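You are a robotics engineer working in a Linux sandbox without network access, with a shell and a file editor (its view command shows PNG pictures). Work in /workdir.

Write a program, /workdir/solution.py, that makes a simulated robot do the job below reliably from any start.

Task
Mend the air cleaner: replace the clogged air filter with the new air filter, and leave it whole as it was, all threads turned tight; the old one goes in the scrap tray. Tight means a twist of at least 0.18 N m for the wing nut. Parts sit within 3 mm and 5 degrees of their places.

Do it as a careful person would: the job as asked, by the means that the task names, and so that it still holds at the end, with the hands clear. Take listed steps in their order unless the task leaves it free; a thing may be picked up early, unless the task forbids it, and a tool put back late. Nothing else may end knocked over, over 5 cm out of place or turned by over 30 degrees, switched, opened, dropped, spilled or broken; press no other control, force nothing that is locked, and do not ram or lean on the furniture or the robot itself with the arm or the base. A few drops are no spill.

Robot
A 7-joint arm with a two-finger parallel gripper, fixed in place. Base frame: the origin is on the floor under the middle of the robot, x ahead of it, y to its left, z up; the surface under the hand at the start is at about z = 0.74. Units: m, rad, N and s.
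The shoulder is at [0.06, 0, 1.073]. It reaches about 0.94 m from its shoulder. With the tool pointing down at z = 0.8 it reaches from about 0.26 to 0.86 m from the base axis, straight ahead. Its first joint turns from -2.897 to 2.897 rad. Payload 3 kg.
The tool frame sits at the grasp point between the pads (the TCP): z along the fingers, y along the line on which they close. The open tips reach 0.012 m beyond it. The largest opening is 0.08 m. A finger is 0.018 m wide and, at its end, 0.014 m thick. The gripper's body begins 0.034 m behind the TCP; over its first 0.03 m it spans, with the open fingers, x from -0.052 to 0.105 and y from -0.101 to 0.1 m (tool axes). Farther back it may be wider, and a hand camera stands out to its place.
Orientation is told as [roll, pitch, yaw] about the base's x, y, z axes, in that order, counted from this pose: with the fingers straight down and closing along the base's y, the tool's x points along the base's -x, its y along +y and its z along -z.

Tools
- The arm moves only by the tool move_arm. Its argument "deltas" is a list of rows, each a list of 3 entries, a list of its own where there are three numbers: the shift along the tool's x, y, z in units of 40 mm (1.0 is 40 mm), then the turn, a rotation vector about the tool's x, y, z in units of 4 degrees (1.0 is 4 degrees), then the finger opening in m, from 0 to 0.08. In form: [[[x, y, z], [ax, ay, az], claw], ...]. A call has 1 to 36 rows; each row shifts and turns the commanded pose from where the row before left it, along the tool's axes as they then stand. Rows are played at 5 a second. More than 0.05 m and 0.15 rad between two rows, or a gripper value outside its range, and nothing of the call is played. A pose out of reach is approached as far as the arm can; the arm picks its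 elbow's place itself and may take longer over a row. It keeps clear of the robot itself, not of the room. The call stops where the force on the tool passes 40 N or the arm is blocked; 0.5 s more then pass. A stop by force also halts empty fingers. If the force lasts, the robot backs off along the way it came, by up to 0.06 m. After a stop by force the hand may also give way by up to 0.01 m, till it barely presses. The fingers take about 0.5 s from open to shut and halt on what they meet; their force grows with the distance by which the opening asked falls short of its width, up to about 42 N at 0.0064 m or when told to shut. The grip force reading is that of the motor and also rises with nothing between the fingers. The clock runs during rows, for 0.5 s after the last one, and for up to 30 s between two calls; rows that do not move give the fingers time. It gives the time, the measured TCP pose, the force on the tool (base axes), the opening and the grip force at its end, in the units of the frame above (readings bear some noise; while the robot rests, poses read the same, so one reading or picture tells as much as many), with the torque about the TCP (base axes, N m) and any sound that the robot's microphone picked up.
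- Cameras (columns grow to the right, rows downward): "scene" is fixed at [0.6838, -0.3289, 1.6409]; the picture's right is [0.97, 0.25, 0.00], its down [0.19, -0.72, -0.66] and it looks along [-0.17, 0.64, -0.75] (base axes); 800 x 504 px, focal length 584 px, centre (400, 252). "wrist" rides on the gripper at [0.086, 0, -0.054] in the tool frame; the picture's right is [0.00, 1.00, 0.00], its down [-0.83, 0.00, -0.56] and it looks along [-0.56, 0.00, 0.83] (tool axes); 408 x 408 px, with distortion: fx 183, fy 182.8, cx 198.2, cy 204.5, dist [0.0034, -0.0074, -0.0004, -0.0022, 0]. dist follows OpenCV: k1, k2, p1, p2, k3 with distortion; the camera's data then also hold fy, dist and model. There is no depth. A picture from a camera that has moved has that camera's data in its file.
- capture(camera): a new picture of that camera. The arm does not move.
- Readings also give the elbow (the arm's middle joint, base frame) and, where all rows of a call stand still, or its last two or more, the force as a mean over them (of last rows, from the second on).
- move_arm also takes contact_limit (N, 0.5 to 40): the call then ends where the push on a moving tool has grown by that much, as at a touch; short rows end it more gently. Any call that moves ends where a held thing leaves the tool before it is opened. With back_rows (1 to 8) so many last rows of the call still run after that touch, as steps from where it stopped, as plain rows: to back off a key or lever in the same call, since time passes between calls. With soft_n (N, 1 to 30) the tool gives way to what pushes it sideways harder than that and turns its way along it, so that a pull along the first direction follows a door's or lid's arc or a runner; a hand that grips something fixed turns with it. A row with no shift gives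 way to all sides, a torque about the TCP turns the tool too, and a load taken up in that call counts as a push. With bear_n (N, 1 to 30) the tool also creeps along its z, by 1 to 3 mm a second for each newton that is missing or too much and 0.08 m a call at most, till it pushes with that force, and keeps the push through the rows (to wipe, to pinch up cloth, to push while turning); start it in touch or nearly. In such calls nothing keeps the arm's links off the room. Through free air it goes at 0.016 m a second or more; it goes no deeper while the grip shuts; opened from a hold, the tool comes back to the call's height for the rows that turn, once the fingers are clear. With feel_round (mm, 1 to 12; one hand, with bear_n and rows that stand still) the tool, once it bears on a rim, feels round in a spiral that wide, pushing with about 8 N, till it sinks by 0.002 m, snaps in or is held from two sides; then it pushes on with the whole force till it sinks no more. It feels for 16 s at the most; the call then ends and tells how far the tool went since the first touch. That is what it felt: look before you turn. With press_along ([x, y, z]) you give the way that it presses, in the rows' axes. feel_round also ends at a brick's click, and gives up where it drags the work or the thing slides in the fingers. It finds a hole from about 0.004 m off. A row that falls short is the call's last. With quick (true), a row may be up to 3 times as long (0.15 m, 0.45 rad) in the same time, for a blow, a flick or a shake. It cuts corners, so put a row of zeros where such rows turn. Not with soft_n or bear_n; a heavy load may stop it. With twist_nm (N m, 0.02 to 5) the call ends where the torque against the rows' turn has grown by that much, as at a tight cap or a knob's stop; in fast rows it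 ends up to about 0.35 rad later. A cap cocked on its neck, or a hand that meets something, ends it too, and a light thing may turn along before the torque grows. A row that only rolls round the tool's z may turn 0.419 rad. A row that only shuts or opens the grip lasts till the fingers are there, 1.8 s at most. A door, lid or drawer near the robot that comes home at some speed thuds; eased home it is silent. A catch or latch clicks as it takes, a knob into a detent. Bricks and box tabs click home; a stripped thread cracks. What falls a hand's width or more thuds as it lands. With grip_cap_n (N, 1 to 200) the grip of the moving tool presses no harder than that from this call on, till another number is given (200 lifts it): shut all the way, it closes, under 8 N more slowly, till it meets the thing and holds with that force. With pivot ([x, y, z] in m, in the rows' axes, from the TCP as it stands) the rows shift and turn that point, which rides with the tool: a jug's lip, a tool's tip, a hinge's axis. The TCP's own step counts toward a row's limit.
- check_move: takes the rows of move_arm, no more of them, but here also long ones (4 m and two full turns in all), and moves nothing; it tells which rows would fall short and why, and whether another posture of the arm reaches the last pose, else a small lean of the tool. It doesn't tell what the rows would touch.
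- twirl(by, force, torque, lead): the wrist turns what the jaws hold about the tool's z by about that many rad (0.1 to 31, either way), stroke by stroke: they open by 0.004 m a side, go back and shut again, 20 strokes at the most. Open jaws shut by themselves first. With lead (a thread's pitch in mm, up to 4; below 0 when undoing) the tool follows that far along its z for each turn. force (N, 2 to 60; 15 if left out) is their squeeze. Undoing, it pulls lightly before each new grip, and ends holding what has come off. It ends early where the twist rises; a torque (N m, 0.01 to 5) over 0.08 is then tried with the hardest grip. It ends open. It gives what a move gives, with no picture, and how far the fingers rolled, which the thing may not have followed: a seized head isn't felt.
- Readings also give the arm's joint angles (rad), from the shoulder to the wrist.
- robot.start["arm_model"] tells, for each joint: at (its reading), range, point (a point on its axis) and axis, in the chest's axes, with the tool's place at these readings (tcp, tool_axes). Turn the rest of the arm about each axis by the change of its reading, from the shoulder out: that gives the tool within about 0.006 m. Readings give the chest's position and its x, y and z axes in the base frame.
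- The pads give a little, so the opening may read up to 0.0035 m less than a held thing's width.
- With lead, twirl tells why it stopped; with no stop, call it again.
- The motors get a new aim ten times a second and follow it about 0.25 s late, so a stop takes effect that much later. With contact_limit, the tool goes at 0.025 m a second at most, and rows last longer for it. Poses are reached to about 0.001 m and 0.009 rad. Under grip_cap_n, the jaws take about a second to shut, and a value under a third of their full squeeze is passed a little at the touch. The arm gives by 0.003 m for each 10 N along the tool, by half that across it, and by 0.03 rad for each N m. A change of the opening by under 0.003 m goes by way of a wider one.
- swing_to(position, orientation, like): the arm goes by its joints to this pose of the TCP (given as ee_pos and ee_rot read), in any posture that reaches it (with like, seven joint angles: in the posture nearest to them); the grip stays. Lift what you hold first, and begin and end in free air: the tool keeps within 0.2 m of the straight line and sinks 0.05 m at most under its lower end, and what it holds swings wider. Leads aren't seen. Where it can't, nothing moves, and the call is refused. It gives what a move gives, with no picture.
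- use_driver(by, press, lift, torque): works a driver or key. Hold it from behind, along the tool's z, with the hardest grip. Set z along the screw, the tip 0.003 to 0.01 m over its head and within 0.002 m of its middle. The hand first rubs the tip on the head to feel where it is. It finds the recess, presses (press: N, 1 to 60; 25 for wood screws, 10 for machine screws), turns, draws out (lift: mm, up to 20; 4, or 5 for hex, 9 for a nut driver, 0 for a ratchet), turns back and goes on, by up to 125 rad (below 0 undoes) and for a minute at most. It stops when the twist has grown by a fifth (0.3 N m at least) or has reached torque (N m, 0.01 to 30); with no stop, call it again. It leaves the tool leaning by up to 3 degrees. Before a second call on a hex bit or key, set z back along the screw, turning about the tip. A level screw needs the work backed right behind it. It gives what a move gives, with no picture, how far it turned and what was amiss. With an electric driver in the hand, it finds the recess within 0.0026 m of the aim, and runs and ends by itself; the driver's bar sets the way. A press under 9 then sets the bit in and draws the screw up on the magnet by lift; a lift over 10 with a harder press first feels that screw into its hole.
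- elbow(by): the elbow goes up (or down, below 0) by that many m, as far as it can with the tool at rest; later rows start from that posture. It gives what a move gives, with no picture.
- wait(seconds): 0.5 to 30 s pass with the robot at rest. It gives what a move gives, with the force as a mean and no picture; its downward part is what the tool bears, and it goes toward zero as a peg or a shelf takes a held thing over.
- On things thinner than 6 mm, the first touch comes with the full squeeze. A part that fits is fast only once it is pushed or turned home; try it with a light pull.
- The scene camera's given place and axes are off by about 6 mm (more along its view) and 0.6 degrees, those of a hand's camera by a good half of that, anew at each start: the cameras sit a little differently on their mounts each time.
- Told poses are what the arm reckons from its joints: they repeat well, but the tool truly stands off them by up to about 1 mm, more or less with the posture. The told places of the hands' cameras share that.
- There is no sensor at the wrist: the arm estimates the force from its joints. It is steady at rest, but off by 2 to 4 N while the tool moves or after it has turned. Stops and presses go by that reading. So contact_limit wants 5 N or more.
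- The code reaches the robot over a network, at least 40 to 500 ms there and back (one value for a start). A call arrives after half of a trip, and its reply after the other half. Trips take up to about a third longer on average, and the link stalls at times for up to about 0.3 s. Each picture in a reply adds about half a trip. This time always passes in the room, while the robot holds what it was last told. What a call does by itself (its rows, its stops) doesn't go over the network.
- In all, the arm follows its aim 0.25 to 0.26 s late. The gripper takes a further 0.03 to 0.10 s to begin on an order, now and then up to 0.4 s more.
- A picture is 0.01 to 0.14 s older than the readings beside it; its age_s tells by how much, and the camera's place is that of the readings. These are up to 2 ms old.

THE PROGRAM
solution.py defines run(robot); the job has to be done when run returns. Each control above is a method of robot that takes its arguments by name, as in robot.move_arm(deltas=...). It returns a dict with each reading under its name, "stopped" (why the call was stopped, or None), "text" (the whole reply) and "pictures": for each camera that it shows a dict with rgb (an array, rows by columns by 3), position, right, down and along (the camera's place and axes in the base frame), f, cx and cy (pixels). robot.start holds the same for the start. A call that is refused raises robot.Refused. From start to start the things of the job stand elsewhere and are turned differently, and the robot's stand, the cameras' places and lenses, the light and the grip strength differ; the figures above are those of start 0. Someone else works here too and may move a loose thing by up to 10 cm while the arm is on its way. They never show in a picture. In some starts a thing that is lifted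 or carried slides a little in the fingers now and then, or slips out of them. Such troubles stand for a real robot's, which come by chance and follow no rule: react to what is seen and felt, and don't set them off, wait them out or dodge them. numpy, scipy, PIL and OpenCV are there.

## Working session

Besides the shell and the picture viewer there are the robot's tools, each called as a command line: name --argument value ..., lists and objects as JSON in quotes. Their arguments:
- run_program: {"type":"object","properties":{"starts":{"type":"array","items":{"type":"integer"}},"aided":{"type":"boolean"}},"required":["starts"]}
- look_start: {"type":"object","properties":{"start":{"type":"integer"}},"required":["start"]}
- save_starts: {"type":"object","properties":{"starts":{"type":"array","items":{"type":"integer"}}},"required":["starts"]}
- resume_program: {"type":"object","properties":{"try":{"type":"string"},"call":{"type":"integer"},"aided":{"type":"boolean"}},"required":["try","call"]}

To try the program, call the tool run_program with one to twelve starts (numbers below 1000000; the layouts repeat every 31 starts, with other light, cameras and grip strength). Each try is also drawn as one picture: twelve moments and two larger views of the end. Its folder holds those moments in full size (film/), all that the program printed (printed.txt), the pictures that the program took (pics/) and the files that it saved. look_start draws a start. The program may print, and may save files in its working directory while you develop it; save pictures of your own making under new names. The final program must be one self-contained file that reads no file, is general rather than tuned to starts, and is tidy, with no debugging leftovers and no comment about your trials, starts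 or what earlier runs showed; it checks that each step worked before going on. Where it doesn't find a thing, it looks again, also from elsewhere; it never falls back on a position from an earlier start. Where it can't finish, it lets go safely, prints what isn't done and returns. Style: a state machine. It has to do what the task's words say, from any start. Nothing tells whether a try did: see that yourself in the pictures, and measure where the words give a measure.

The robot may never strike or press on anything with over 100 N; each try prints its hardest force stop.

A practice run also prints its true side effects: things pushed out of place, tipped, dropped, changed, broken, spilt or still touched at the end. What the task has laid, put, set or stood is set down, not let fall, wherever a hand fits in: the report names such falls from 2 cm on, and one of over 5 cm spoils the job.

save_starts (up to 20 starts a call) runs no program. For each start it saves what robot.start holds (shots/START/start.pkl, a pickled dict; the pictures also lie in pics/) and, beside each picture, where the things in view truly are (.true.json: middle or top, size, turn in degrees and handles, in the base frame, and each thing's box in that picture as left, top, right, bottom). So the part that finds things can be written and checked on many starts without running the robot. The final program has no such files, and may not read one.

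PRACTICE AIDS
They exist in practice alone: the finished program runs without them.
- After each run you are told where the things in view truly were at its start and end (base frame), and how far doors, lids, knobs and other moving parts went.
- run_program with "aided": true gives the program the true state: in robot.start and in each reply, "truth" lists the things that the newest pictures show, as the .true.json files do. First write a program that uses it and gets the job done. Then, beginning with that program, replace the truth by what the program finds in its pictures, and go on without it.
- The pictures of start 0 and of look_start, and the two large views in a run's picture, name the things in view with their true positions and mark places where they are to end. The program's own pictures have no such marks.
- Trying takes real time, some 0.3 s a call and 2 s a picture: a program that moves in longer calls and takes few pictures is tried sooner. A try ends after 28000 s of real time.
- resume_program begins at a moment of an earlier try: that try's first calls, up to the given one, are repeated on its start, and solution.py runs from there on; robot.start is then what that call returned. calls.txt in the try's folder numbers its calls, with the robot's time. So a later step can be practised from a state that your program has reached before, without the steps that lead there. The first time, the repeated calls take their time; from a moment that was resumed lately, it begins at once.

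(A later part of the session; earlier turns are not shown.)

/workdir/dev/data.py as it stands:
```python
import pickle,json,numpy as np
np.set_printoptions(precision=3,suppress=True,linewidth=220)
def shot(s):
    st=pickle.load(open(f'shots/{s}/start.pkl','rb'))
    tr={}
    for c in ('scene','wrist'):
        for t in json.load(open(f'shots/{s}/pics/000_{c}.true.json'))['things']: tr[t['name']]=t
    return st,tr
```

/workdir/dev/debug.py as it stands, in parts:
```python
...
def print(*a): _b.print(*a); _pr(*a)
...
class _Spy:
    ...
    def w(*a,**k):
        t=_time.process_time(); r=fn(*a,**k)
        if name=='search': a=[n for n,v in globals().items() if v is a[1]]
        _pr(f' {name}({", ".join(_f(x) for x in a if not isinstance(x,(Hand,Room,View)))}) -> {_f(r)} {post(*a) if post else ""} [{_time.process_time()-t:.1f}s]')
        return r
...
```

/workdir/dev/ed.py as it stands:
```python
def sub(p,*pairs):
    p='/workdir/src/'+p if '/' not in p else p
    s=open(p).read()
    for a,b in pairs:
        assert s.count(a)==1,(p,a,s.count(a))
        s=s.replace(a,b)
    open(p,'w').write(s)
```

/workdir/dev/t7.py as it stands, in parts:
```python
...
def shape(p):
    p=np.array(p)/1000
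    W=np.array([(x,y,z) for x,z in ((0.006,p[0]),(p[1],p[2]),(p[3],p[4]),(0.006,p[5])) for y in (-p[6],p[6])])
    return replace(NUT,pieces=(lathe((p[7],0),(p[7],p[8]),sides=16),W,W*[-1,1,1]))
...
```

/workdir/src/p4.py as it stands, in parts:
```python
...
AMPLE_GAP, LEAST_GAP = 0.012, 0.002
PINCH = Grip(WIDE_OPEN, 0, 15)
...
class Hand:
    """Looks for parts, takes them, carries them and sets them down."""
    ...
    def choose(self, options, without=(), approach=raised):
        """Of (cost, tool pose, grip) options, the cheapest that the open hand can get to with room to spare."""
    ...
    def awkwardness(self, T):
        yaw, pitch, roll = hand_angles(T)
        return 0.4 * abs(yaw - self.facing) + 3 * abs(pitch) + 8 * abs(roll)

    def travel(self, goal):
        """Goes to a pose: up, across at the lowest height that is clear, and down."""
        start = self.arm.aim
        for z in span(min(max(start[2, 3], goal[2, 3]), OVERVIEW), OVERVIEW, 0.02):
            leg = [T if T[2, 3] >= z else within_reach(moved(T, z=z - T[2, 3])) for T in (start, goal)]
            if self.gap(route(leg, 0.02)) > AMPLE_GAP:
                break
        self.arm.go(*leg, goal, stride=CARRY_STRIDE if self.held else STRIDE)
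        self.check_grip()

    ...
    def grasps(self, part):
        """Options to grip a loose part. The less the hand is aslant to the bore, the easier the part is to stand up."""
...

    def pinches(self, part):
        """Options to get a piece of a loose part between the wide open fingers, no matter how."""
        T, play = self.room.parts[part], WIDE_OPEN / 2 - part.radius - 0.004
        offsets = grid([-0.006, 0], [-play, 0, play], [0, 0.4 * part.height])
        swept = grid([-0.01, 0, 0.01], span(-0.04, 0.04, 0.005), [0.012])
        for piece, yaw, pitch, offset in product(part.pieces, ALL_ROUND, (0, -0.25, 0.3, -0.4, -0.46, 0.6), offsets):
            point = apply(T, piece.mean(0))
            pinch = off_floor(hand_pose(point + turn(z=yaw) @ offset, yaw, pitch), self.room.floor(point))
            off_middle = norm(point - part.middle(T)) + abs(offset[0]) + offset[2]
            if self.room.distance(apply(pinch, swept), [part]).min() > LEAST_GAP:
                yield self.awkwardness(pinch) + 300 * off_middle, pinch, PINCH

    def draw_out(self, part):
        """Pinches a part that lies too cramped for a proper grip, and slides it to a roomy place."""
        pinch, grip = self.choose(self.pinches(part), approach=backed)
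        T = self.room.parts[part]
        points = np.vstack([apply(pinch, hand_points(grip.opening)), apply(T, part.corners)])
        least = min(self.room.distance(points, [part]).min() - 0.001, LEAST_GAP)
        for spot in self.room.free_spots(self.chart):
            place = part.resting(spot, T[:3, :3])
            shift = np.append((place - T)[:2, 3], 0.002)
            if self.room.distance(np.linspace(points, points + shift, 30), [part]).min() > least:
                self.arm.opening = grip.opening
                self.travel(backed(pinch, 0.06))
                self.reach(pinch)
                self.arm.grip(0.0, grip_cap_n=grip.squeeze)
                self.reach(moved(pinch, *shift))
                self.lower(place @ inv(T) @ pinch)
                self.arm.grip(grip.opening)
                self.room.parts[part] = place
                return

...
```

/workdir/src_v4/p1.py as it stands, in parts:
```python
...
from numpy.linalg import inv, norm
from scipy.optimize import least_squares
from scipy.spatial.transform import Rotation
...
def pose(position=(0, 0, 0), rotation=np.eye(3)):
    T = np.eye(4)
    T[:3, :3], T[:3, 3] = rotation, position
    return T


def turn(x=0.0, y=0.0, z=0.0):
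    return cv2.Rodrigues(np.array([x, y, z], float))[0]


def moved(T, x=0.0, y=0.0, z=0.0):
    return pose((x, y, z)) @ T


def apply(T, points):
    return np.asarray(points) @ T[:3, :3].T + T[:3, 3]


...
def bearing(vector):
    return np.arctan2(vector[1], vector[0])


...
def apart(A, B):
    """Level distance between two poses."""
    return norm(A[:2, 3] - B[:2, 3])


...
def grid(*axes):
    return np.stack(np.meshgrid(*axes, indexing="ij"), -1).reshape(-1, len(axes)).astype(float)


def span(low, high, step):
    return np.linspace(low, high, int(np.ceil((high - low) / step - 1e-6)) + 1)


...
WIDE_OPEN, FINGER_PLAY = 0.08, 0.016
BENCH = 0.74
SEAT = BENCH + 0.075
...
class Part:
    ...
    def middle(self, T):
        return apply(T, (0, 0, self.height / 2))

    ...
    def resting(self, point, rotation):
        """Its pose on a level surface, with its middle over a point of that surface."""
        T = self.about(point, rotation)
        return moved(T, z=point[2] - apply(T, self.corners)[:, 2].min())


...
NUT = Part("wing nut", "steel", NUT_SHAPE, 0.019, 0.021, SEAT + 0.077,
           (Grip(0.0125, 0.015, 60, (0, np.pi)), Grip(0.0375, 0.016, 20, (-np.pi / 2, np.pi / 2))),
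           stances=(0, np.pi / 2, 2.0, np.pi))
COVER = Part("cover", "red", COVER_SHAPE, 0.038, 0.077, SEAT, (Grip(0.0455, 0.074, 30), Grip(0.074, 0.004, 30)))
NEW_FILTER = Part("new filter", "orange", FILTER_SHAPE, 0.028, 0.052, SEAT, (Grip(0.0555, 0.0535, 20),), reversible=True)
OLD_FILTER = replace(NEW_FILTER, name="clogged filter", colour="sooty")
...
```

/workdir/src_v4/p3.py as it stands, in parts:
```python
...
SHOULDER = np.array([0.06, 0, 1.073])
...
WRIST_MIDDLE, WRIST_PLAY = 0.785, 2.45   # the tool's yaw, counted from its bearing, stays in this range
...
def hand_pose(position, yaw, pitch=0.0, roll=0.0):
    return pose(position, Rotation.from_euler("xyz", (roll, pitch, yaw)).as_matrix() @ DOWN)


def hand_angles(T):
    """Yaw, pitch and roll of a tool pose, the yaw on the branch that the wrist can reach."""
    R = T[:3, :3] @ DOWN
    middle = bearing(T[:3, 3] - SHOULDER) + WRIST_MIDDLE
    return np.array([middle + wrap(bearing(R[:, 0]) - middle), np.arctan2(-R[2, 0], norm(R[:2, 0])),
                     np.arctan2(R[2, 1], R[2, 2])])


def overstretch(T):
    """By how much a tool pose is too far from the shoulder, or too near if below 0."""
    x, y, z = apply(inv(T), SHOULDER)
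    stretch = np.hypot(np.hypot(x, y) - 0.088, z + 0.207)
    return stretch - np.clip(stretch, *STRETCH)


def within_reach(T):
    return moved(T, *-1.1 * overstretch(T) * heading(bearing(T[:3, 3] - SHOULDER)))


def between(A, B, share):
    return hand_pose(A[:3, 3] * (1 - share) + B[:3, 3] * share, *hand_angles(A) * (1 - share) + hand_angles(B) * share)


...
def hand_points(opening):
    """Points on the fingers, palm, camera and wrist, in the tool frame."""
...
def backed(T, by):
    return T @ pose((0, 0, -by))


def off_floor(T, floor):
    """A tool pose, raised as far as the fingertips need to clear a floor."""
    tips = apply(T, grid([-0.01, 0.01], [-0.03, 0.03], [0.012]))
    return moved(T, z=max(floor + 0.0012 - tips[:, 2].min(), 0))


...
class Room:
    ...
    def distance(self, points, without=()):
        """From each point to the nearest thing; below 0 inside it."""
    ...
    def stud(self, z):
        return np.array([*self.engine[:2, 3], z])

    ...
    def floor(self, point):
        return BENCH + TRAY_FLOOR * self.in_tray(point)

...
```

run_program --starts '[61,66,67,68,69,70,71,72,73,74,75,76]' --aided true

```text
start 61: the program ran to its end; ended at 509 s after 281 calls; force stops 0; side effects: none; picture: runs/054_start61/film.png
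truly, at the start (base frame, m): new air filter middle [0.183, 0.497, 0.766], turned 115.0 degrees; air cleaner cover middle [0.187, 0.628, 0.853], turned 0.0 degrees; wing nut middle [0.187, 0.628, 0.902], turned 0.0 degrees; scrap top [0.447, 0.653, 0.744], turned 0.0 degrees
truly, at the end (base frame, m): air cleaner cover middle [0.187, 0.628, 0.853], turned -7.0 degrees; wing nut middle [0.187, 0.628, 0.902], turned 126.0 degrees; clogged air filter middle [0.448, 0.653, 0.77], turned 0.0 degrees; scrap top [0.447, 0.653, 0.744], turned 0.0 degrees; scrap tray middle [0.447, 0.653, 0.756], turned 0.0 degrees
The wing nut holds a twist of 0.52 N m.
The air cleaner is mended.

start 66: the program ran to its end; ended at 556 s after 272 calls; force stops 0; side effects: none; picture: runs/054_start66/film.png
truly, at the start (base frame, m): new air filter middle [0.431, 0.242, 0.766], turned -98.0 degrees; air cleaner cover middle [0.612, 0.206, 0.853], turned -45.0 degrees; wing nut middle [0.612, 0.206, 0.902], turned -45.0 degrees; scrap top [0.585, 0.146, 0.744], turned 138.0 degrees; scrap tray middle [0.585, 0.146, 0.756], turned 138.0 degrees
truly, at the end (base frame, m): air cleaner cover middle [0.611, 0.205, 0.853], turned -45.0 degrees; wing nut middle [0.612, 0.206, 0.902], turned 71.0 degrees; clogged air filter middle [0.591, 0.127, 0.77], turned -45.0 degrees; scrap tray middle [0.585, 0.146, 0.756], turned 138.0 degrees
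The wing nut holds a twist of 0.49 N m.
The air cleaner is mended.

start 67: the program ran to its end; ended at 438 s after 291 calls; force stops 0; side effects: none; picture: runs/054_start67/film.png
truly, at the start (base frame, m): new air filter middle [0.07, 0.77, 0.766], turned -99.0 degrees; air cleaner cover middle [0.287, 0.678, 0.853], turned 0.0 degrees; wing nut middle [0.287, 0.678, 0.902], turned 0.0 degrees; scrap top [0.261, 0.59, 0.744], turned -130.0 degrees
truly, at the end (base frame, m): air cleaner cover middle [0.287, 0.679, 0.853], turned -12.0 degrees; wing nut middle [0.287, 0.678, 0.902], turned 131.0 degrees; clogged air filter middle [0.261, 0.591, 0.77], turned -5.0 degrees; scrap top [0.261, 0.59, 0.744], turned -130.0 degrees; scrap tray middle [0.261, 0.59, 0.756], turned -130.0 degrees
While trying to fit the cover: the arm stopped: stopped in row 7: the held thing left the tool; the commanded pose is now the measured one.
The wing nut holds a twist of 0.51 N m.
The air cleaner is mended.

start 68: the program ran to its end; ended at 513 s after 302 calls; force stops 0; side effects: none; picture: runs/054_start68/film.png
truly, at the start (base frame, m): new air filter middle [0.404, 0.499, 0.766], turned -166.0 degrees; air cleaner cover middle [0.541, 0.347, 0.853], turned -45.0 degrees; wing nut middle [0.541, 0.347, 0.902], turned -45.0 degrees; scrap top [0.742, 0.181, 0.744], turned -45.0 degrees
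truly, at the end (base frame, m): air cleaner cover middle [0.541, 0.348, 0.853], turned -46.0 degrees; wing nut middle [0.541, 0.347, 0.902], turned 89.0 degrees; clogged air filter middle [0.744, 0.183, 0.77], turned -45.0 degrees; scrap top [0.742, 0.181, 0.744], turned -45.0 degrees; scrap tray middle [0.742, 0.181, 0.756], turned -45.0 degrees
While trying to take off the cover: the arm stopped: stopped in row 7: the held thing left the tool; the commanded pose is now the measured one.
While trying to start the wing nut on its thread: the arm stopped: stopped in row 9: the held thing left the tool; the commanded pose is now the measured one.
The wing nut holds a twist of 0.45 N m.
The air cleaner is mended.

start 69: the program ran to its end; ended at 492 s after 286 calls; force stops 0; side effects: none; picture: runs/054_start69/film.png
truly, at the start (base frame, m): new air filter middle [0.289, 0.531, 0.766], turned 15.0 degrees; air cleaner cover middle [0.505, 0.312, 0.853], turned -45.0 degrees; wing nut middle [0.505, 0.312, 0.902], turned -45.0 degrees; scrap top [0.707, 0.146, 0.744], turned -45.0 degrees
truly, at the end (base frame, m): air cleaner cover middle [0.505, 0.312, 0.853], turned -45.0 degrees; wing nut middle [0.505, 0.312, 0.902], turned 79.0 degrees; clogged air filter middle [0.71, 0.147, 0.77], turned -45.0 degrees; scrap top [0.707, 0.146, 0.744], turned -45.0 degrees; scrap tray middle [0.707, 0.146, 0.756], turned -45.0 degrees
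While trying to fit the new filter: the arm stopped: stopped in row 17: the held thing left the tool; the commanded pose is now the measured one.
The wing nut holds a twist of 0.51 N m.
The air cleaner is mended.

start 70: the program ran to its end; ended at 565 s after 293 calls; force stops 0; side effects: none; picture: runs/054_start70/film.png
truly, at the start (base frame, m): new air filter middle [0.064, 0.589, 0.766], turned -87.0 degrees; air cleaner cover middle [0.187, 0.578, 0.853], turned 0.0 degrees; wing nut middle [0.187, 0.578, 0.902], turned 0.0 degrees; scrap top [0.447, 0.603, 0.744], turned 0.0 degrees
truly, at the end (base frame, m): air cleaner cover middle [0.186, 0.579, 0.853], turned 0.0 degrees; wing nut middle [0.187, 0.578, 0.902], turned 129.0 degrees; clogged air filter middle [0.445, 0.606, 0.77], turned 0.0 degrees; scrap top [0.447, 0.603, 0.744], turned 0.0 degrees; scrap tray middle [0.447, 0.603, 0.756], turned 0.0 degrees
The wing nut holds a twist of 0.49 N m.
The air cleaner is mended.

start 71: the program ran to its end; ended at 546 s after 296 calls; force stops 0; side effects: none; picture: runs/054_start71/film.png
truly, at the start (base frame, m): new air filter middle [0.07, 0.519, 0.766], turned 88.0 degrees; air cleaner cover middle [0.187, 0.528, 0.853], turned 0.0 degrees; wing nut middle [0.187, 0.528, 0.902], turned 0.0 degrees; scrap top [0.447, 0.553, 0.744], turned 0.0 degrees; scrap tray middle [0.447, 0.553, 0.756], turned 0.0 degrees
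truly, at the end (base frame, m): air cleaner cover middle [0.188, 0.529, 0.853], turned 0.0 degrees; wing nut middle [0.187, 0.528, 0.902], turned 125.0 degrees; clogged air filter middle [0.448, 0.555, 0.77], turned 0.0 degrees; scrap top [0.447, 0.553, 0.744], turned 0.0 degrees; scrap tray middle [0.447, 0.553, 0.756], turned 0.0 degrees
The wing nut holds a twist of 0.47 N m.
The air cleaner is mended.

start 72: the program ran to its end; ended at 528 s after 280 calls; force stops 0; side effects: none; picture: runs/054_start72/film.png
truly, at the start (base frame, m): new air filter middle [0.581, -0.171, 0.766], turned 140.0 degrees; air cleaner cover middle [0.578, -0.237, 0.853], turned -90.0 degrees; wing nut middle [0.578, -0.237, 0.902], turned -90.0 degrees; scrap top [0.603, -0.497, 0.744], turned -90.0 degrees
truly, at the end (base frame, m): air cleaner cover middle [0.579, -0.237, 0.853], turned -91.0 degrees; wing nut middle [0.578, -0.237, 0.902], turned 29.0 degrees; clogged air filter middle [0.606, -0.501, 0.77], turned -90.0 degrees; scrap top [0.603, -0.497, 0.744], turned -90.0 degrees; scrap tray middle [0.603, -0.497, 0.756], turned -90.0 degrees
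The wing nut holds a twist of 0.72 N m.
The air cleaner is mended.

start 73: the program ran to its end; ended at 568 s after 344 calls; force stops 0; side effects: none; picture: runs/054_start73/film.png
truly, at the start (base frame, m): new air filter middle [0.45, 0.513, 0.766], turned 38.0 degrees; air cleaner cover middle [0.612, 0.276, 0.853], turned -45.0 degrees; wing nut middle [0.612, 0.276, 0.902], turned -45.0 degrees; scrap top [0.813, 0.11, 0.744], turned -45.0 degrees
truly, at the end (base frame, m): air cleaner cover middle [0.612, 0.276, 0.853], turned -46.0 degrees; wing nut middle [0.612, 0.276, 0.902], turned 85.0 degrees; clogged air filter middle [0.813, 0.111, 0.77], turned -46.0 degrees; scrap top [0.813, 0.11, 0.744], turned -45.0 degrees; scrap tray middle [0.813, 0.11, 0.756], turned -45.0 degrees
While trying to tighten the wing nut: the wing nut has only taken 0.39 N m.
The wing nut holds a twist of 0.55 N m.
The air cleaner is mended.

start 74: the program ran to its end; ended at 450 s after 291 calls; force stops 0; side effects: none; picture: runs/054_start74/film.png
truly, at the start (base frame, m): new air filter middle [0.123, 0.507, 0.766], turned 41.0 degrees; air cleaner cover middle [0.137, 0.628, 0.853], turned 0.0 degrees; wing nut middle [0.137, 0.628, 0.902], turned 0.0 degrees; scrap top [0.397, 0.653, 0.744], turned 0.0 degrees
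truly, at the end (base frame, m): air cleaner cover middle [0.138, 0.629, 0.853], turned -7.0 degrees; wing nut middle [0.137, 0.628, 0.902], turned 130.0 degrees; clogged air filter middle [0.397, 0.656, 0.77], turned -3.0 degrees; scrap top [0.397, 0.653, 0.744], turned 0.0 degrees; scrap tray middle [0.397, 0.653, 0.756], turned 0.0 degrees
The wing nut holds a twist of 0.46 N m.
The air cleaner is mended.

start 75: the program ran to its end; ended at 505 s after 297 calls; force stops 0; side effects: none; picture: runs/054_start75/film.png
truly, at the start (base frame, m): new air filter middle [0.149, 0.533, 0.766], turned -33.0 degrees; air cleaner cover middle [0.287, 0.528, 0.853], turned 0.0 degrees; wing nut middle [0.287, 0.528, 0.902], turned 0.0 degrees; scrap top [0.547, 0.553, 0.744], turned 0.0 degrees
truly, at the end (base frame, m): air cleaner cover middle [0.287, 0.528, 0.853], turned 0.0 degrees; wing nut middle [0.287, 0.528, 0.902], turned 117.0 degrees; clogged air filter middle [0.547, 0.555, 0.77], turned 0.0 degrees; scrap top [0.547, 0.553, 0.744], turned 0.0 degrees; scrap tray middle [0.547, 0.553, 0.756], turned 0.0 degrees
The wing nut holds a twist of 0.53 N m.
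The air cleaner is mended.

start 76: the program ran to its end; ended at 450 s after 223 calls; force stops 0; side effects: none; picture: runs/054_start76/film.png
truly, at the start (base frame, m): new air filter middle [0.046, 0.572, 0.766], turned -39.0 degrees; air cleaner cover middle [0.187, 0.578, 0.853], turned 0.0 degrees; wing nut middle [0.187, 0.578, 0.902], turned 0.0 degrees; scrap top [0.447, 0.603, 0.744], turned 0.0 degrees
truly, at the end (base frame, m): new air filter middle [0.046, 0.572, 0.766], turned -39.0 degrees; air cleaner cover middle [0.109, 0.459, 0.778], turned 0.0 degrees; wing nut middle [0.228, 0.437, 0.75], turned 91.0 degrees; clogged air filter middle [0.273, 0.622, 0.766], turned -14.0 degrees; scrap top [0.447, 0.603, 0.744], turned 0.0 degrees; scrap tray middle [0.447, 0.603, 0.756], turned 0.0 degrees
While trying to put the clogged filter in the scrap tray: the arm stopped: stopped in row 13: the held thing left the tool; the commanded pose is now the measured one.
While trying to put the clogged filter in the scrap tray: there is no room for the hand.
While trying to put the clogged filter in the scrap tray: there is no room for the hand.
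While trying to put the clogged filter in the scrap tray: there is no room for the hand.
While trying to put the clogged filter in the scrap tray: there is no room for the hand.
While trying to put the clogged filter in the scrap tray: there is no room for the hand.
While trying to put the clogged filter in the scrap tray: there is no room for the hand.
While trying to put the clogged filter in the scrap tray: there is no room for the hand.
While trying to put the clogged filter in the scrap tray: there is no room for the hand.
While trying to put the clogged filter in the scrap tray: there is no room for the hand.
While trying to put the clogged filter in the scrap tray: there is no room for the hand.
While trying to put the clogged filter in the scrap tray: there is no room for the hand.
While trying to put the clogged filter in the scrap tray: there is no room for the hand.
While trying to put the clogged filter in the scrap tray: there is no room for the hand.
Not done: put the clogged filter in the scrap tray; fit the new filter; fit the cover; start the wing nut on its thread; tighten the wing nut; check the finished work.
```

View /workdir/runs/054_start76/film.png

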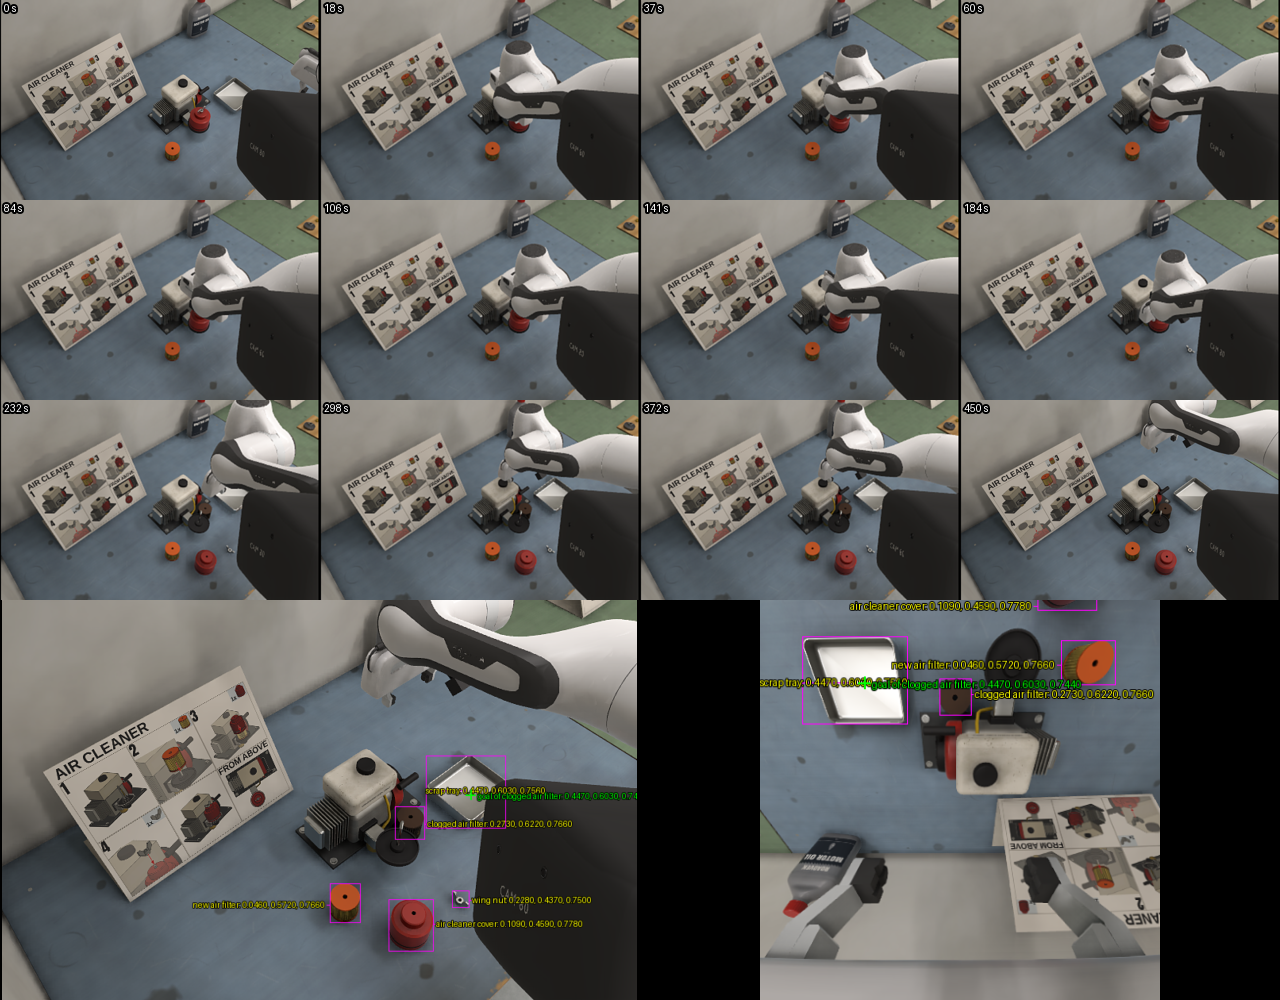

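```bash
cd /workdir && grep -n "held thing left" runs/054_start76/trace.txt | cut -c1-200; n=$(grep -n "held thing left" runs/054_start76/trace.txt | head -1 | cut -d: -f1); sed -n "$((n-6)),$((n+30))p" runs/054_start76/trace.txt | grep -v " pic " | cut -c1-170
```

```text
186:   #140 t226 r20  [0.3412, 0.6391, 0.9797] [0.005, 0.001, 1.574] F [-1.4, -1.1, -0.3] Mz 0.17 w 0.0317 q7 -0.325 heard: thud stopped in row 13: the held thing left the tool; the commanded pose is 
187:While trying to put the clogged filter in the scrap tray: the arm stopped: stopped in row 13: the held thing left the tool; the commanded pose is now the measured one.
 examine(clogged filter, [0.1884 0.5774 0.841 ]) -> <[0.1883 0.5774 0.8157] yaw 0.0 tilt 0.0>  [0.1s]
   #136 t216 r6  [0.1878, 0.5767, 0.8991] [0.002, 0.002, 1.569] F [0.0, -1.3, -0.3] Mz -0.12 w 0.0715 q7 -0.087
   #137 t219 r8 {'contact_limit': 5.5} [0.1881, 0.5766, 0.8692] [0.002, 0.002, 1.567] F [-1.3, -2.0, 2.5] Mz 0.08 w 0.0715 q7 -0.066
   #138 t220 r1 {'grip_cap_n': 20} [0.1881, 0.5766, 0.8695] [0.002, 0.0, 1.567] F [-0.2, -0.8, 2.4] Mz 0.11 w 0.0557 q7 -0.066
   #139 t223 r7  [0.1875, 0.5764, 0.9699] [0.002, 0.002, 1.569] F [-1.4, -2.1, -0.5] Mz 0.2 w 0.0557 q7 -0.131
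 lift(clogged filter, 0.1003) -> None <[-0.0008  0.      0.0538] yaw 180.0 tilt 180.0> [0.0s]
   #140 t226 r20  [0.3412, 0.6391, 0.9797] [0.005, 0.001, 1.574] F [-1.4, -1.1, -0.3] Mz 0.17 w 0.0317 q7 -0.325 heard: thud stopped in row 13: the held thing left the to
While trying to put the clogged filter in the scrap tray: the arm stopped: stopped in row 13: the held thing left the tool; the commanded pose is now the measured one.
   #141 t227 r0 {'seconds': 0.5} [0.3403, 0.6397, 0.9808] [0.005, 0.0, 1.574] F [1.5, -1.5, -1.3] Mz 0.04 w 0.0077 q7 -0.325
   #142 t228 r1  [0.3404, 0.6396, 0.9807] [0.005, 0.0, 1.574] F [1.3, -1.1, -0.8] Mz 0.06 w 0.024 q7 -0.325
   #143 t230 r6  [0.3398, 0.6395, 1.1009] [0.005, 0.0, 1.574] F [-0.5, 0.3, -0.5] Mz 0.0 w 0.024 q7 -0.34
   #144 t232 r8  [0.1884, 0.5073, 1.0999] [0.004, -0.002, 1.574] F [-0.8, -0.5, -0.9] Mz 0.07 w 0.024 q7 -0.286
 sightings(new filter) -> ((<[0.0478 0.5724 0.74  ] yaw 13.0 tilt 0.0>, 0.8400))  [0.1s]
 sightings(cover) -> ((<[0.1097 0.4594 0.74  ] yaw -7.0 tilt 0.0>, 1.0000))  [0.0s]
 search(TRAY_PATTERN) -> (<[0.4484 0.6028 0.74  ] yaw 179.9 tilt 0.0>, 0.8057)  [0.3s]
 search(TRAY_PATTERN) -> (<[0.4484 0.6028 0.74  ] yaw 179.9 tilt 0.0>, 0.8057)  [0.3s]
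   #146 t235 r3  [0.1884, 0.5073, 1.1] [0.004, 0.0, 1.574] F [-0.2, -1.4, 0.0] Mz 0.05 w 0.024 q7 -0.286
 sightings(clogged filter) -> ((<[0.2893 0.6503 0.768 ] yaw -33.9 tilt 90.0>, 0.7014))  [0.1s]
   #148 t238 r12  [0.2754, 0.6887, 0.9583] [-0.007, 0.0, 1.573] F [-2.1, -1.0, 0.9] Mz 0.09 w 0.024 q7 -0.182
 sightings(clogged filter) -> ((<[0.2746 0.622  0.74  ] yaw 12.1 tilt 0.0>, 1.0000))  [0.0s]
 examine(clogged filter, [0.2748 0.6287 0.768 ]) -> <[0.2746 0.622  0.74  ] yaw 12.1 tilt 0.0>  [0.1s]
While trying to put the clogged filter in the scrap tray: there is no room for the hand.
   #150 t247 r1  [0.2755, 0.6889, 0.9585] [-0.007, 0.0, 1.573] F [-2.5, -0.8, 1.1] Mz 0.04 w 0.0401 q7 -0.182
   #151 t250 r8  [0.2756, 0.6896, 1.1001] [-0.007, 0.0, 1.573] F [0.4, 0.2, -1.9] Mz -0.08 w 0.0401 q7 -0.209
   #152 t252 r8  [0.1881, 0.5067, 1.1002] [-0.004, 0.002, 1.572] F [0.1, 0.9, 1.1] Mz 0.06 w 0.0401 q7 -0.281
 sightings(new filter) -> ((<[0.0479 0.5723 0.74  ] yaw 42.1 tilt 0.0>, 0.9000))  [0.0s]
 sightings(cover) -> ((<[0.1099 0.4594 0.74  ] yaw 7.1 tilt 0.0>, 1.0000))  [0.0s]
 search(TRAY_PATTERN) -> (<[0.4484 0.6033 0.74  ] yaw 0.0 tilt 0.0>, 0.8139)  [0.2s]
 search(TRAY_PATTERN) -> (<[0.4484 0.6033 0.74  ] yaw 0.0 tilt 0.0>, 0.8139)  [0.2s]
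   #154 t256 r12  [0.2745, 0.682, 0.956] [0.002, 0.0, 1.575] F [0.6, -1.7, 1.7] Mz 0.11 w 0.0401 q7 -0.175
 sightings(clogged filter) -> ((<[0.2743 0.6212 0.74  ] yaw 13.9 tilt 0.0>, 1.0000))  [0.0s]
 examine(clogged filter, [0.2746 0.622  0.766 ]) -> <[0.2743 0.6212 0.74  ] yaw 13.9 tilt 0.0>  [0.1s]
```

```bash
cd /workdir/dev && ls t2*.py t3*.py | xargs grep -l "pinches" ; cat t23.py 2>/dev/null | head -50
```

```text
from load import *
rooms=pickle.load(open('rooms.pkl','rb'))
class Rb:
    start=dict(ee_pos=[.5,0,1.1],ee_rot=[0,0,0],gripper_width=.08)
    def check_move(s,**k): return dict(text='')
rng=np.random.default_rng(0)
for n in range(14):
    r,E,tray,leaf,P,f=rooms[rng.integers(len(rooms))]
    h=Hand(Rb()); h.facing=f; R=h.room; R.engine,R.tray,R.leaflet=E,tray,leaf; R.parts={COVER:pose(R.stud(SEAT))}
    T=R.parts[NUT]=NUT.resting(apply(E,(0.03,-.16,0)),turn(z=rng.random()*6.3)@turn(x=np.pi/2))
    for k in range(4):
        try: G,g=h.choose(h.grasps(NUT),[NUT])
        except Trouble:
            print(r,'nograsp',T[:3,3],T[:3,2],[(round(h.gap([G],g.opening,[NUT]),3),round(overstretch(G),3),h.arm.can_reach(G)) for c,G,g in sorted(h.grasps(NUT),key=lambda o:o[0]) if h.gap([G],g.opening,[NUT])>-1][:40]); break
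        b=(inv(G)@T)[:3,2]
        h.held,h.grip,h.hold=NUT,g,NUT.about(NUT.middle(inv(G)@T),turn(y=np.arctan2(b[0],b[2]))@turn(z=g.spins[0])); del R.parts[NUT]
        Q,_=h.choose(h.placings(apply(E,[(0.04,-.14,0),(-.14,-.04,0)]),[0,0]))
        T=Q@h.hold; h.held=None
        print(hand_angles(G),g.width,'->',hand_angles(Q),round(np.degrees(tilt(T))),end=' | ')
        if tilt(T)<.6: break
        R.parts[NUT]=T
    print()
```

```bash
cd /workdir/dev && cat > t40.py <<'E'
"""map of recoverability round the engine: G grasp, d draw out, - pinch but no slide, X nothing"""
from load import *
from multiprocessing import Pool
class Done(Exception): pass
class Rb:
    start=dict(ee_pos=[.5,0,1.1],ee_rot=[0,0,0],gripper_width=.08)
    def check_move(s,**k): return dict(text='')
class Chart:
    def shows(s,c,p): return np.ones(p.shape[:-1])
E=pose((0.187,0.578,BENCH))
def make(part,x,y,lean,yaw):
    h=Hand(Rb()); h.facing=np.pi/2; R=h.room; R.engine=E; R.tray=E@pose((.26,.025,0)); h.chart=Chart()
    at=lambda x,y:E@pose((x,y,0))
    R.parts={OLD_FILTER:{NEW_FILTER:at(-.2,-.05),COVER:at(-.12,-.17),NUT:at(.04,-.2)},NEW_FILTER:{COVER:at(-.12,-.17),NUT:at(.04,-.2)},
             COVER:{NEW_FILTER:pose(R.stud(SEAT)),NUT:at(.04,-.2)},NUT:{COVER:pose(R.stud(SEAT))}}[part]
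    T=part.resting(apply(E,(x,y,0)),turn(z=yaw)@turn(x=lean))
    pts=apply(T,np.vstack([part.corners,part.corners*[1,1,.5]+[0,0,part.height/4]]))
    if R.distance(pts).min()<-0.003: return None
    R.parts[part]=T
    def travel(g): raise Done
    h.travel=travel
    return h
def cell(a):
    name,x,y,lean,yaw=a; part=eval(name); h=make(part,x,y,lean,yaw)
    if h is None: return ' '
    try: h.choose(h.grasps(part),[part]); return 'G'
    except Trouble: pass
    try: h.draw_out(part); return '-'
    except Done: return 'd'
    except Trouble: return 'X'
if __name__=='__main__':
    xs=np.arange(-.14,.181,.02); ys=np.array([.044,.03,.01,-.01,-.03,-.05,-.07,-.09])
    cases=eval(sys.argv[1]); out=[]
    with Pool(2) as P:
        for name,lean,yaw in cases:
            t=time.time()
            out.append(np.array(P.map(cell,[(name,x,y+{'NUT':.015,'COVER':-.01}.get(name,0),lean,yaw) for y in ys for x in xs],1)).reshape(len(ys),-1)); print(name,lean,yaw,round(time.time()-t),'s')
    for k,y in enumerate(ys): print('%6.3f'%y,' | '.join(''.join(o[k]) for o in out))
E
OMP_NUM_THREADS=1 timeout 570 python t40.py "[('OLD_FILTER',0,0),('COVER',0,0),('NUT',0,0.5)]"
```

```text
OLD_FILTER 0 0 43 s
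COVER 0 0 27 s
NUT 0 0.5 384 s
 0.044 GGGGX      XGGGGG | GGGGd      dGGGGG | GGddXX   XXXXX--d
 0.030 GGGGX     XdGGGGG | GGGGG     ddGGGGG | GGGddX   XXXXX--d
 0.010 GGGGd     XdGGGGG | GGGG       GGGGGG | GGGGdX   XXdddd-d
-0.010 GGGGG     GGGGGGG | GGGGG     GGGGGGG | GGGddX   Xddddd-d
-0.030 GGGGGG   GGGGGGGG | GGGGG     GGGGGGG | GGGddX  XXddddGdd
-0.050 GGGGGGGGGGGGGGGGG | GGGGGGG GGGGGGGGG | GGGGddXXXXddGGGGd
-0.070 GGGGGGGGGGGGGGGGG | GGGGGGGGGGGGGGGGG | GGGGdddddddGGGGGd
-0.090 GGGGGGGGGGGGGGGGG | GGGGGGGGGGGGGGGGG | GGGGGGGdddddGGGGG
```

```bash
cd /workdir/dev && cat > t41.py <<'E'
from t40 import *
from scipy.optimize import differential_evolution
def best(a):
    name,x,y,lean,yaw=a; part=eval(name); h=make(part,x,y,lean,yaw)
    if h is None: return a,None
    T=h.room.parts[part]; play=WIDE_OPEN/2-part.radius-.004
    pts=hand_points(WIDE_OPEN); pts=np.vstack([pts-[0,0,b] for b in (0,.02,.05)]); swept=grid([-0.01, 0, 0.01], span(-0.04, 0.04, 0.005), [0.012])
    def P(v):
        return off_floor(hand_pose(part.middle(T)+turn(z=v[0])@v[3:],*v[:3]),BENCH)
    def f(v):
        G=P(v); w=apply(G,pts)
        return -min(h.room.distance(w).min(),h.room.distance(apply(G,swept),[part]).min(),w[:,2].min()+.004)
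    t=time.time()
    r=differential_evolution(f,[(1.35+.785-2.45,1.35+.785+2.45),(-1,1),(-.25,.25),(-.008,.008),(-play,play),(0,.45*part.height)],maxiter=25,popsize=12,seed=0,polish=False)
    return a,round(-r.fun,4),r.x.round(3),round(time.time()-t)
C=[('OLD_FILTER',x,y,0,0) for x,y in ((.086,.044),(.08,.044),(.07,.04),(.06,.03),(.06,.01),(.07,.01),(-.06,.044),(-.06,.03),(-.06,.01),(-.07,.03))]
C+=[('NUT',x,y,0,.5) for x,y in ((.06,.059),(.08,.059),(.1,.059),(.12,.059),(.06,.045),(.08,.045),(.1,.045),(.06,.025),(-.06,.059),(-.04,.045),(0,-.035),(0,-.045))]
with Pool(2) as P:
    for r in P.imap(best,C): print(*r)
E
OMP_NUM_THREADS=1 timeout 570 python t41.py
```

```text
('OLD_FILTER', 0.086, 0.044, 0, 0) 0.0072 [ 2.302 -0.986 -0.214 -0.008  0.003  0.007] 9
('OLD_FILTER', 0.08, 0.044, 0, 0) 0.0037 [ 2.1   -0.447  0.233 -0.007 -0.007  0.018] 8
('OLD_FILTER', 0.07, 0.04, 0, 0) 0.0036 [ 2.326 -0.989 -0.204 -0.007 -0.003  0.003] 8
('OLD_FILTER', 0.06, 0.03, 0, 0) 0.0021 [ 2.611 -0.716 -0.208 -0.008  0.004  0.008] 8
('OLD_FILTER', 0.06, 0.01, 0, 0) 0.0118 [ 2.501 -0.839 -0.001 -0.007  0.     0.015] 7
('OLD_FILTER', 0.07, 0.01, 0, 0) 0.012 [ 2.471 -0.836 -0.034 -0.007  0.     0.022] 7
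('OLD_FILTER', -0.06, 0.044, 0, 0) 0.007 [ 3.474  0.764 -0.216  0.008  0.007  0.02 ] 8
('OLD_FILTER', -0.06, 0.03, 0, 0) 0.0108 [ 3.496  0.898 -0.09   0.007  0.     0.023] 8
('OLD_FILTER', -0.06, 0.01, 0, 0) 0.012 [ 3.621  0.719 -0.012  0.005  0.     0.018] 10
('OLD_FILTER', -0.07, 0.03, 0, 0) 0.012 [ 3.569  0.755  0.018  0.004 -0.     0.022] 8
('NUT', 0.06, 0.059, 0, 0.5) -0.0064 [ 2.533 -0.953 -0.232 -0.008  0.017  0.006] 8
('NUT', 0.08, 0.059, 0, 0.5) -0.002 [ 2.341 -0.964 -0.226 -0.008  0.016  0.008] 9
('NUT', 0.1, 0.059, 0, 0.5) 0.0012 [ 2.16  -0.971 -0.223 -0.008 -0.014  0.006] 9
('NUT', 0.12, 0.059, 0, 0.5) 0.0004 [ 2.408 -0.321 -0.075 -0.004  0.012  0.   ] 10
('NUT', 0.06, 0.045, 0, 0.5) -0.0004 [ 2.592 -0.728 -0.233 -0.008  0.01   0.002] 9
('NUT', 0.08, 0.045, 0, 0.5) 0.0073 [ 2.51  -0.868 -0.24  -0.008  0.016  0.004] 10
('NUT', 0.1, 0.045, 0, 0.5) 0.0099 [ 2.36  -0.819 -0.249 -0.007  0.013  0.001] 8
('NUT', 0.06, 0.025, 0, 0.5) 0.0068 [ 2.63  -0.985 -0.16  -0.007  0.016  0.007] 6
('NUT', -0.06, 0.059, 0, 0.5) 0.0015 [ 3.473  0.982 -0.19   0.008  0.011  0.004] 9
('NUT', -0.04, 0.045, 0, 0.5) -0.0039 [ 0.454 -0.774  0.106 -0.008  0.012  0.006] 6
('NUT', 0, -0.035, 0, 0.5) 0.01 [ 1.441 -0.998  0.248 -0.008 -0.013  0.001] 7
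('NUT', 0, -0.045, 0, 0.5) 0.0183 [ 1.38  -0.98   0.239 -0.008 -0.005  0.003] 9
```

```bash
cd /workdir/dev && sed -i 's/w\[:,2\].min()+.004/10*(w[:,2].min()-BENCH)/; s/maxiter=25/maxiter=40/' t41.py && OMP_NUM_THREADS=1 timeout 570 python t41.py
```

```text
('OLD_FILTER', 0.086, 0.044, 0, 0) 0.0081 [ 2.002 -0.649  0.245 -0.008 -0.006  0.023] 16
('OLD_FILTER', 0.08, 0.044, 0, 0) 0.0045 [ 2.027 -0.641  0.25  -0.008 -0.007  0.022] 12
('OLD_FILTER', 0.07, 0.04, 0, 0) 0.0013 [ 2.322 -0.562 -0.015 -0.007  0.003  0.002] 11
('OLD_FILTER', 0.06, 0.03, 0, 0) 0.0027 [ 2.415 -0.72   0.003 -0.008 -0.006  0.018] 15
('OLD_FILTER', 0.06, 0.01, 0, 0) 0.0115 [ 2.56  -0.722 -0.159 -0.008  0.002  0.022] 10
('OLD_FILTER', 0.07, 0.01, 0, 0) 0.012 [ 2.426 -0.578  0.    -0.008  0.     0.013] 10
('OLD_FILTER', -0.06, 0.044, 0, 0) 0.0026 [ 0.579 -0.524 -0.001 -0.005  0.004  0.   ] 10
('OLD_FILTER', -0.06, 0.03, 0, 0) 0.0062 [ 0.485 -0.54  -0.    -0.008  0.001  0.022] 10
('OLD_FILTER', -0.06, 0.01, 0, 0) 0.0086 [ 0.483 -0.366 -0.033 -0.005 -0.002  0.023] 12
('OLD_FILTER', -0.07, 0.03, 0, 0) 0.0121 [ 3.607  0.843 -0.006  0.006  0.     0.021] 8
('NUT', 0.06, 0.059, 0, 0.5) -0.0124 [ 1.314 -0.061  0.138 -0.006 -0.017  0.009] 14
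('NUT', 0.08, 0.059, 0, 0.5) -0.008 [ 2.446 -0.341  0.003 -0.007  0.014  0.003] 13
('NUT', 0.1, 0.059, 0, 0.5) -0.0008 [ 2.36  -0.462  0.02  -0.007  0.013  0.004] 12
('NUT', 0.12, 0.059, 0, 0.5) -0.0006 [-0.312  0.738  0.082  0.005 -0.01   0.009] 11
('NUT', 0.06, 0.045, 0, 0.5) -0.0065 [ 2.442 -0.469 -0.086 -0.008  0.004  0.004] 14
('NUT', 0.08, 0.045, 0, 0.5) 0.001 [ 2.39  -0.475  0.064 -0.007  0.014  0.009] 13
('NUT', 0.1, 0.045, 0, 0.5) 0.0 [-0.309  0.74   0.074  0.006 -0.017  0.009] 12
('NUT', 0.06, 0.025, 0, 0.5) 0.0002 [ 2.456 -0.48  -0.046 -0.008 -0.016  0.009] 14
('NUT', -0.06, 0.059, 0, 0.5) -0.0007 [3.637 0.853 0.08  0.007 0.016 0.006] 11
('NUT', -0.04, 0.045, 0, 0.5) -0.0035 [ 3.637  0.735 -0.086  0.008 -0.009  0.003] 14
('NUT', 0, -0.035, 0, 0.5) -0.0071 [-0.315  0.81   0.019  0.008 -0.017  0.002] 14
('NUT', 0, -0.045, 0, 0.5) 0.0017 [ 2.395 -0.476 -0.086 -0.007  0.017  0.009] 14
```

```bash
cd /workdir/dev && python - <<'E'
from ed import sub
s=open('/workdir/src/p4.py').read()
old=s[s.index("    def pinches(self, part):"):s.index("    def draw_out")]
new='''    def pinches(self, part, piece):
        """Options to get a piece of a loose part between the wide open fingers, no matter how."""
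        def pinch(x):
            return off_floor(hand_pose(point + turn(z=x[0]) @ x[3:], *x[:3]), self.room.floor(point))

        def closing_gap(x):
            swept = grid([-0.01, 0, 0.01], span(-0.04, 0.04, 0.005), [0.012])
            return self.room.distance(apply(pinch(x), swept), [part]).min()

        def cost(x):
            gap = min(self.gap([pinch(x), backed(pinch(x), 0.03)], PINCH.opening), closing_gap(x))
            off_middle = norm(point - part.middle(T)) + abs(x[3]) + x[5]
            lacking = max(2 * LEAST_GAP - gap, 0) + abs(overstretch(pinch(x)))
            return self.awkwardness(pinch(x)) + 300 * off_middle + 1e4 * lacking

        T, play = self.room.parts[part], max(WIDE_OPEN / 2 - part.radius - 0.004, 0.001)
        point = apply(T, piece.mean(0))
        yaws = bearing(point - SHOULDER) + WRIST_MIDDLE + 0.97 * span(-WRIST_PLAY, WRIST_PLAY, 0.26)
        axes = yaws, (-0.7, -0.46, -0.25, 0, 0.3, 0.8), (0,), (-0.007, 0), (-play, 0, play), (0, 0.4 * part.height)
        coarse = np.array(sorted(grid(*axes), key=cost)[:50])
        coarse[::2, 2] = np.linspace(-0.25, 0.25, 25)
        bounds = [(min(axis), max(axis)) if len(axis) > 1 else (-0.25, 0.25) for axis in axes]
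        fine = differential_evolution(cost, bounds, init=coarse, maxiter=25, polish=False).x
        return [(cost(x), pinch(x), PINCH) for x in (fine, *coarse) if closing_gap(x) > LEAST_GAP]

'''
new=new.replace("""        axes = yaws, (-0.7, -0.46, -0.25, 0, 0.3, 0.8), (0,), (-0.007, 0), (-play, 0, play), (0, 0.4 * part.height)
        coarse = np.array(sorted(grid(*axes), key=cost)[:50])
        coarse[::2, 2] = np.linspace(-0.25, 0.25, 25)
        bounds = [(min(axis), max(axis)) if len(axis) > 1 else (-0.25, 0.25) for axis in axes]
        fine = differential_evolution(cost, bounds, init=coarse, maxiter=25, polish=False).x
""","""        tries = grid(yaws, (-0.7, -0.46, -0.25, 0, 0.3, 0.8), (-0.25, 0, 0.25),
                     (-0.007, 0), (-play, play), (0, 0.4 * part.height))
        coarse = np.array(sorted(tries, key=cost)[:50])
        fine = differential_evolution(cost, np.c_[tries.min(0), tries.max(0)], init=coarse, maxiter=25, polish=False).x
""")
sub('p4.py',(old,new),
("        pinch, grip = self.choose(self.pinches(part), approach=backed)\n",
 "        options = [option for piece in part.pieces for option in self.pinches(part, piece)]\n        pinch, grip = self.choose(options, approach=backed)\n"),
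("""            leg = [T if T[2, 3] >= z else within_reach(moved(T, z=z - T[2, 3])) for T in (start, goal)]
""","""            leg = [T if T[2, 3] >= z else within_reach(moved(T, z=z - T[2, 3])) for T in (start, goal)]
            if self.held:
                leg.insert(1, self.detour(*leg))
"""),
("""    def travel(self, goal):
""",'''    def detour(self, A, B):
        """A pose half way between two, but over the open bench: what falls next to the engine is hard to get at."""
        middle = between(A, B, 0.5)
        inward = apply(inv(self.room.engine), middle[:3, 3])[1] + 0.06
        return within_reach(moved(middle, *-np.clip(inward, 0, 0.4 * apart(A, B)) * self.room.engine[:3, 1]))

    def travel(self, goal):
'''))
sub('p1.py',("import least_squares","import differential_evolution, least_squares"))
E
cat > t42.py <<'E'
from t40 import *
def one(a):
    name,x,y,lean,yaw=a; part=eval(name); h=make(part,x,y,lean,yaw)
    if h is None: return a,None
    t=time.time(); ch=h.choose; got=[]
    def choose(*a,**k):
        r=ch(*a,**k); got.append((hand_angles(r[0]).round(2),(1000*apply(inv(r[0]),part.middle(h.room.parts[part]))).round(),round(h.gap([r[0]],.08),4))); return r
    h.choose=choose
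    try: h.draw_out(part); r='-'
    except Done: r='d'
    except Trouble: r='X'
    return a,r,*got,round(time.time()-t)
C=[('OLD_FILTER',x,y,0,0) for x,y in ((.086,.044),(.08,.044),(.07,.04),(.06,.03),(.06,.01),(-.06,.044),(-.06,.03),(-.06,.01))]
C+=[('OLD_FILTER',x,y,np.pi/2,w) for x,y,w in ((.086,.044,0),(.07,.03,1.5),(-.06,.044,0),(-.07,.03,1.5))]+[('COVER',.08,.034,0,0),('COVER',.08,.034,np.pi/2,1.57)]
C+=[('NUT',x,y,0,.5) for x,y in ((.1,.059),(.1,.045),(.08,.025),(-.06,.045),(0,-.05),(0,-.06),(.04,-.05),(0.16,0))]
with Pool(2) as P:
    for r in P.imap(one,C): print(*r)
E
OMP_NUM_THREADS=1 timeout 570 python t42.py
```

```text
('OLD_FILTER', 0.086, 0.044, 0, 0) d (array([ 2.15, -0.46,  0.17]), array([ 2.,  4., 18.]), np.float64(0.004)) 25
('OLD_FILTER', 0.08, 0.044, 0, 0) d (array([ 2.05, -0.47,  0.25]), array([ 4.,  2., 23.]), np.float64(0.004)) 24
('OLD_FILTER', 0.07, 0.04, 0, 0) X 27
('OLD_FILTER', 0.06, 0.03, 0, 0) X 22
('OLD_FILTER', 0.06, 0.01, 0, 0) d (array([ 2.48, -0.53, -0.  ]), array([-5., -3.,  4.]), np.float64(0.0042)) 26
('OLD_FILTER', -0.06, 0.044, 0, 0) d (array([ 3.37,  0.8 , -0.25]), array([-15.,  -4.,  16.]), np.float64(0.0034)) 30
('OLD_FILTER', -0.06, 0.03, 0, 0) d (array([3.63, 0.79, 0.  ]), array([-8.,  5.,  8.]), np.float64(0.004)) 23
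('OLD_FILTER', -0.06, 0.01, 0, 0) d (array([3.62, 0.58, 0.03]), array([-5.,  2.,  8.]), np.float64(0.0044)) 22
('OLD_FILTER', 0.086, 0.044, 1.5707963267948966, 0) d (array([ 1.99, -0.57,  0.23]), array([11.,  2., 18.]), np.float64(0.004)) 26
('OLD_FILTER', 0.07, 0.03, 1.5707963267948966, 1.5) d (array([ 2.42, -0.7 ,  0.  ]), array([ 6., -1., 18.]), np.float64(0.0032)) 25
('OLD_FILTER', -0.06, 0.044, 1.5707963267948966, 0) X 27
('OLD_FILTER', -0.07, 0.03, 1.5707963267948966, 1.5) d (array([3.55, 0.78, 0.05]), array([-10.,  -0.,   9.]), np.float64(0.0048)) 27
('COVER', 0.08, 0.034, 0, 0) d (array([ 1.43, -0.06,  0.  ]), array([ 4.,  1., 62.]), np.float64(0.0041)) 66
('COVER', 0.08, 0.034, 1.5707963267948966, 1.57) None
('NUT', 0.1, 0.059, 0, 0.5) X 59
('NUT', 0.1, 0.045, 0, 0.5) X 55
('NUT', 0.08, 0.025, 0, 0.5) d (array([ 2.44, -0.45,  0.  ]), array([  1., -11.,   6.]), np.float64(0.0044)) 52
('NUT', -0.06, 0.045, 0, 0.5) d (array([ 0.62, -0.47,  0.  ]), array([-13.,  12.,  16.]), np.float64(0.0041)) 40
('NUT', 0, -0.05, 0, 0.5) d (array([ 0.53, -0.46,  0.  ]), array([-11.,  17.,  14.]), np.float64(0.004)) 37
('NUT', 0, -0.06, 0, 0.5) d (array([ 3.85,  0.8 , -0.  ]), array([ -4., -17.,   4.]), np.float64(0.004)) 47
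('NUT', 0.04, -0.05, 0, 0.5) d (array([ 1.58, -0.39,  0.  ]), array([-2., 17.,  7.]), np.float64(0.004)) 47
('NUT', 0.16, 0, 0, 0.5) d (array([0.21, 0.01, 0.  ]), array([-0., 17.,  3.]), np.float64(0.004)) 51
```

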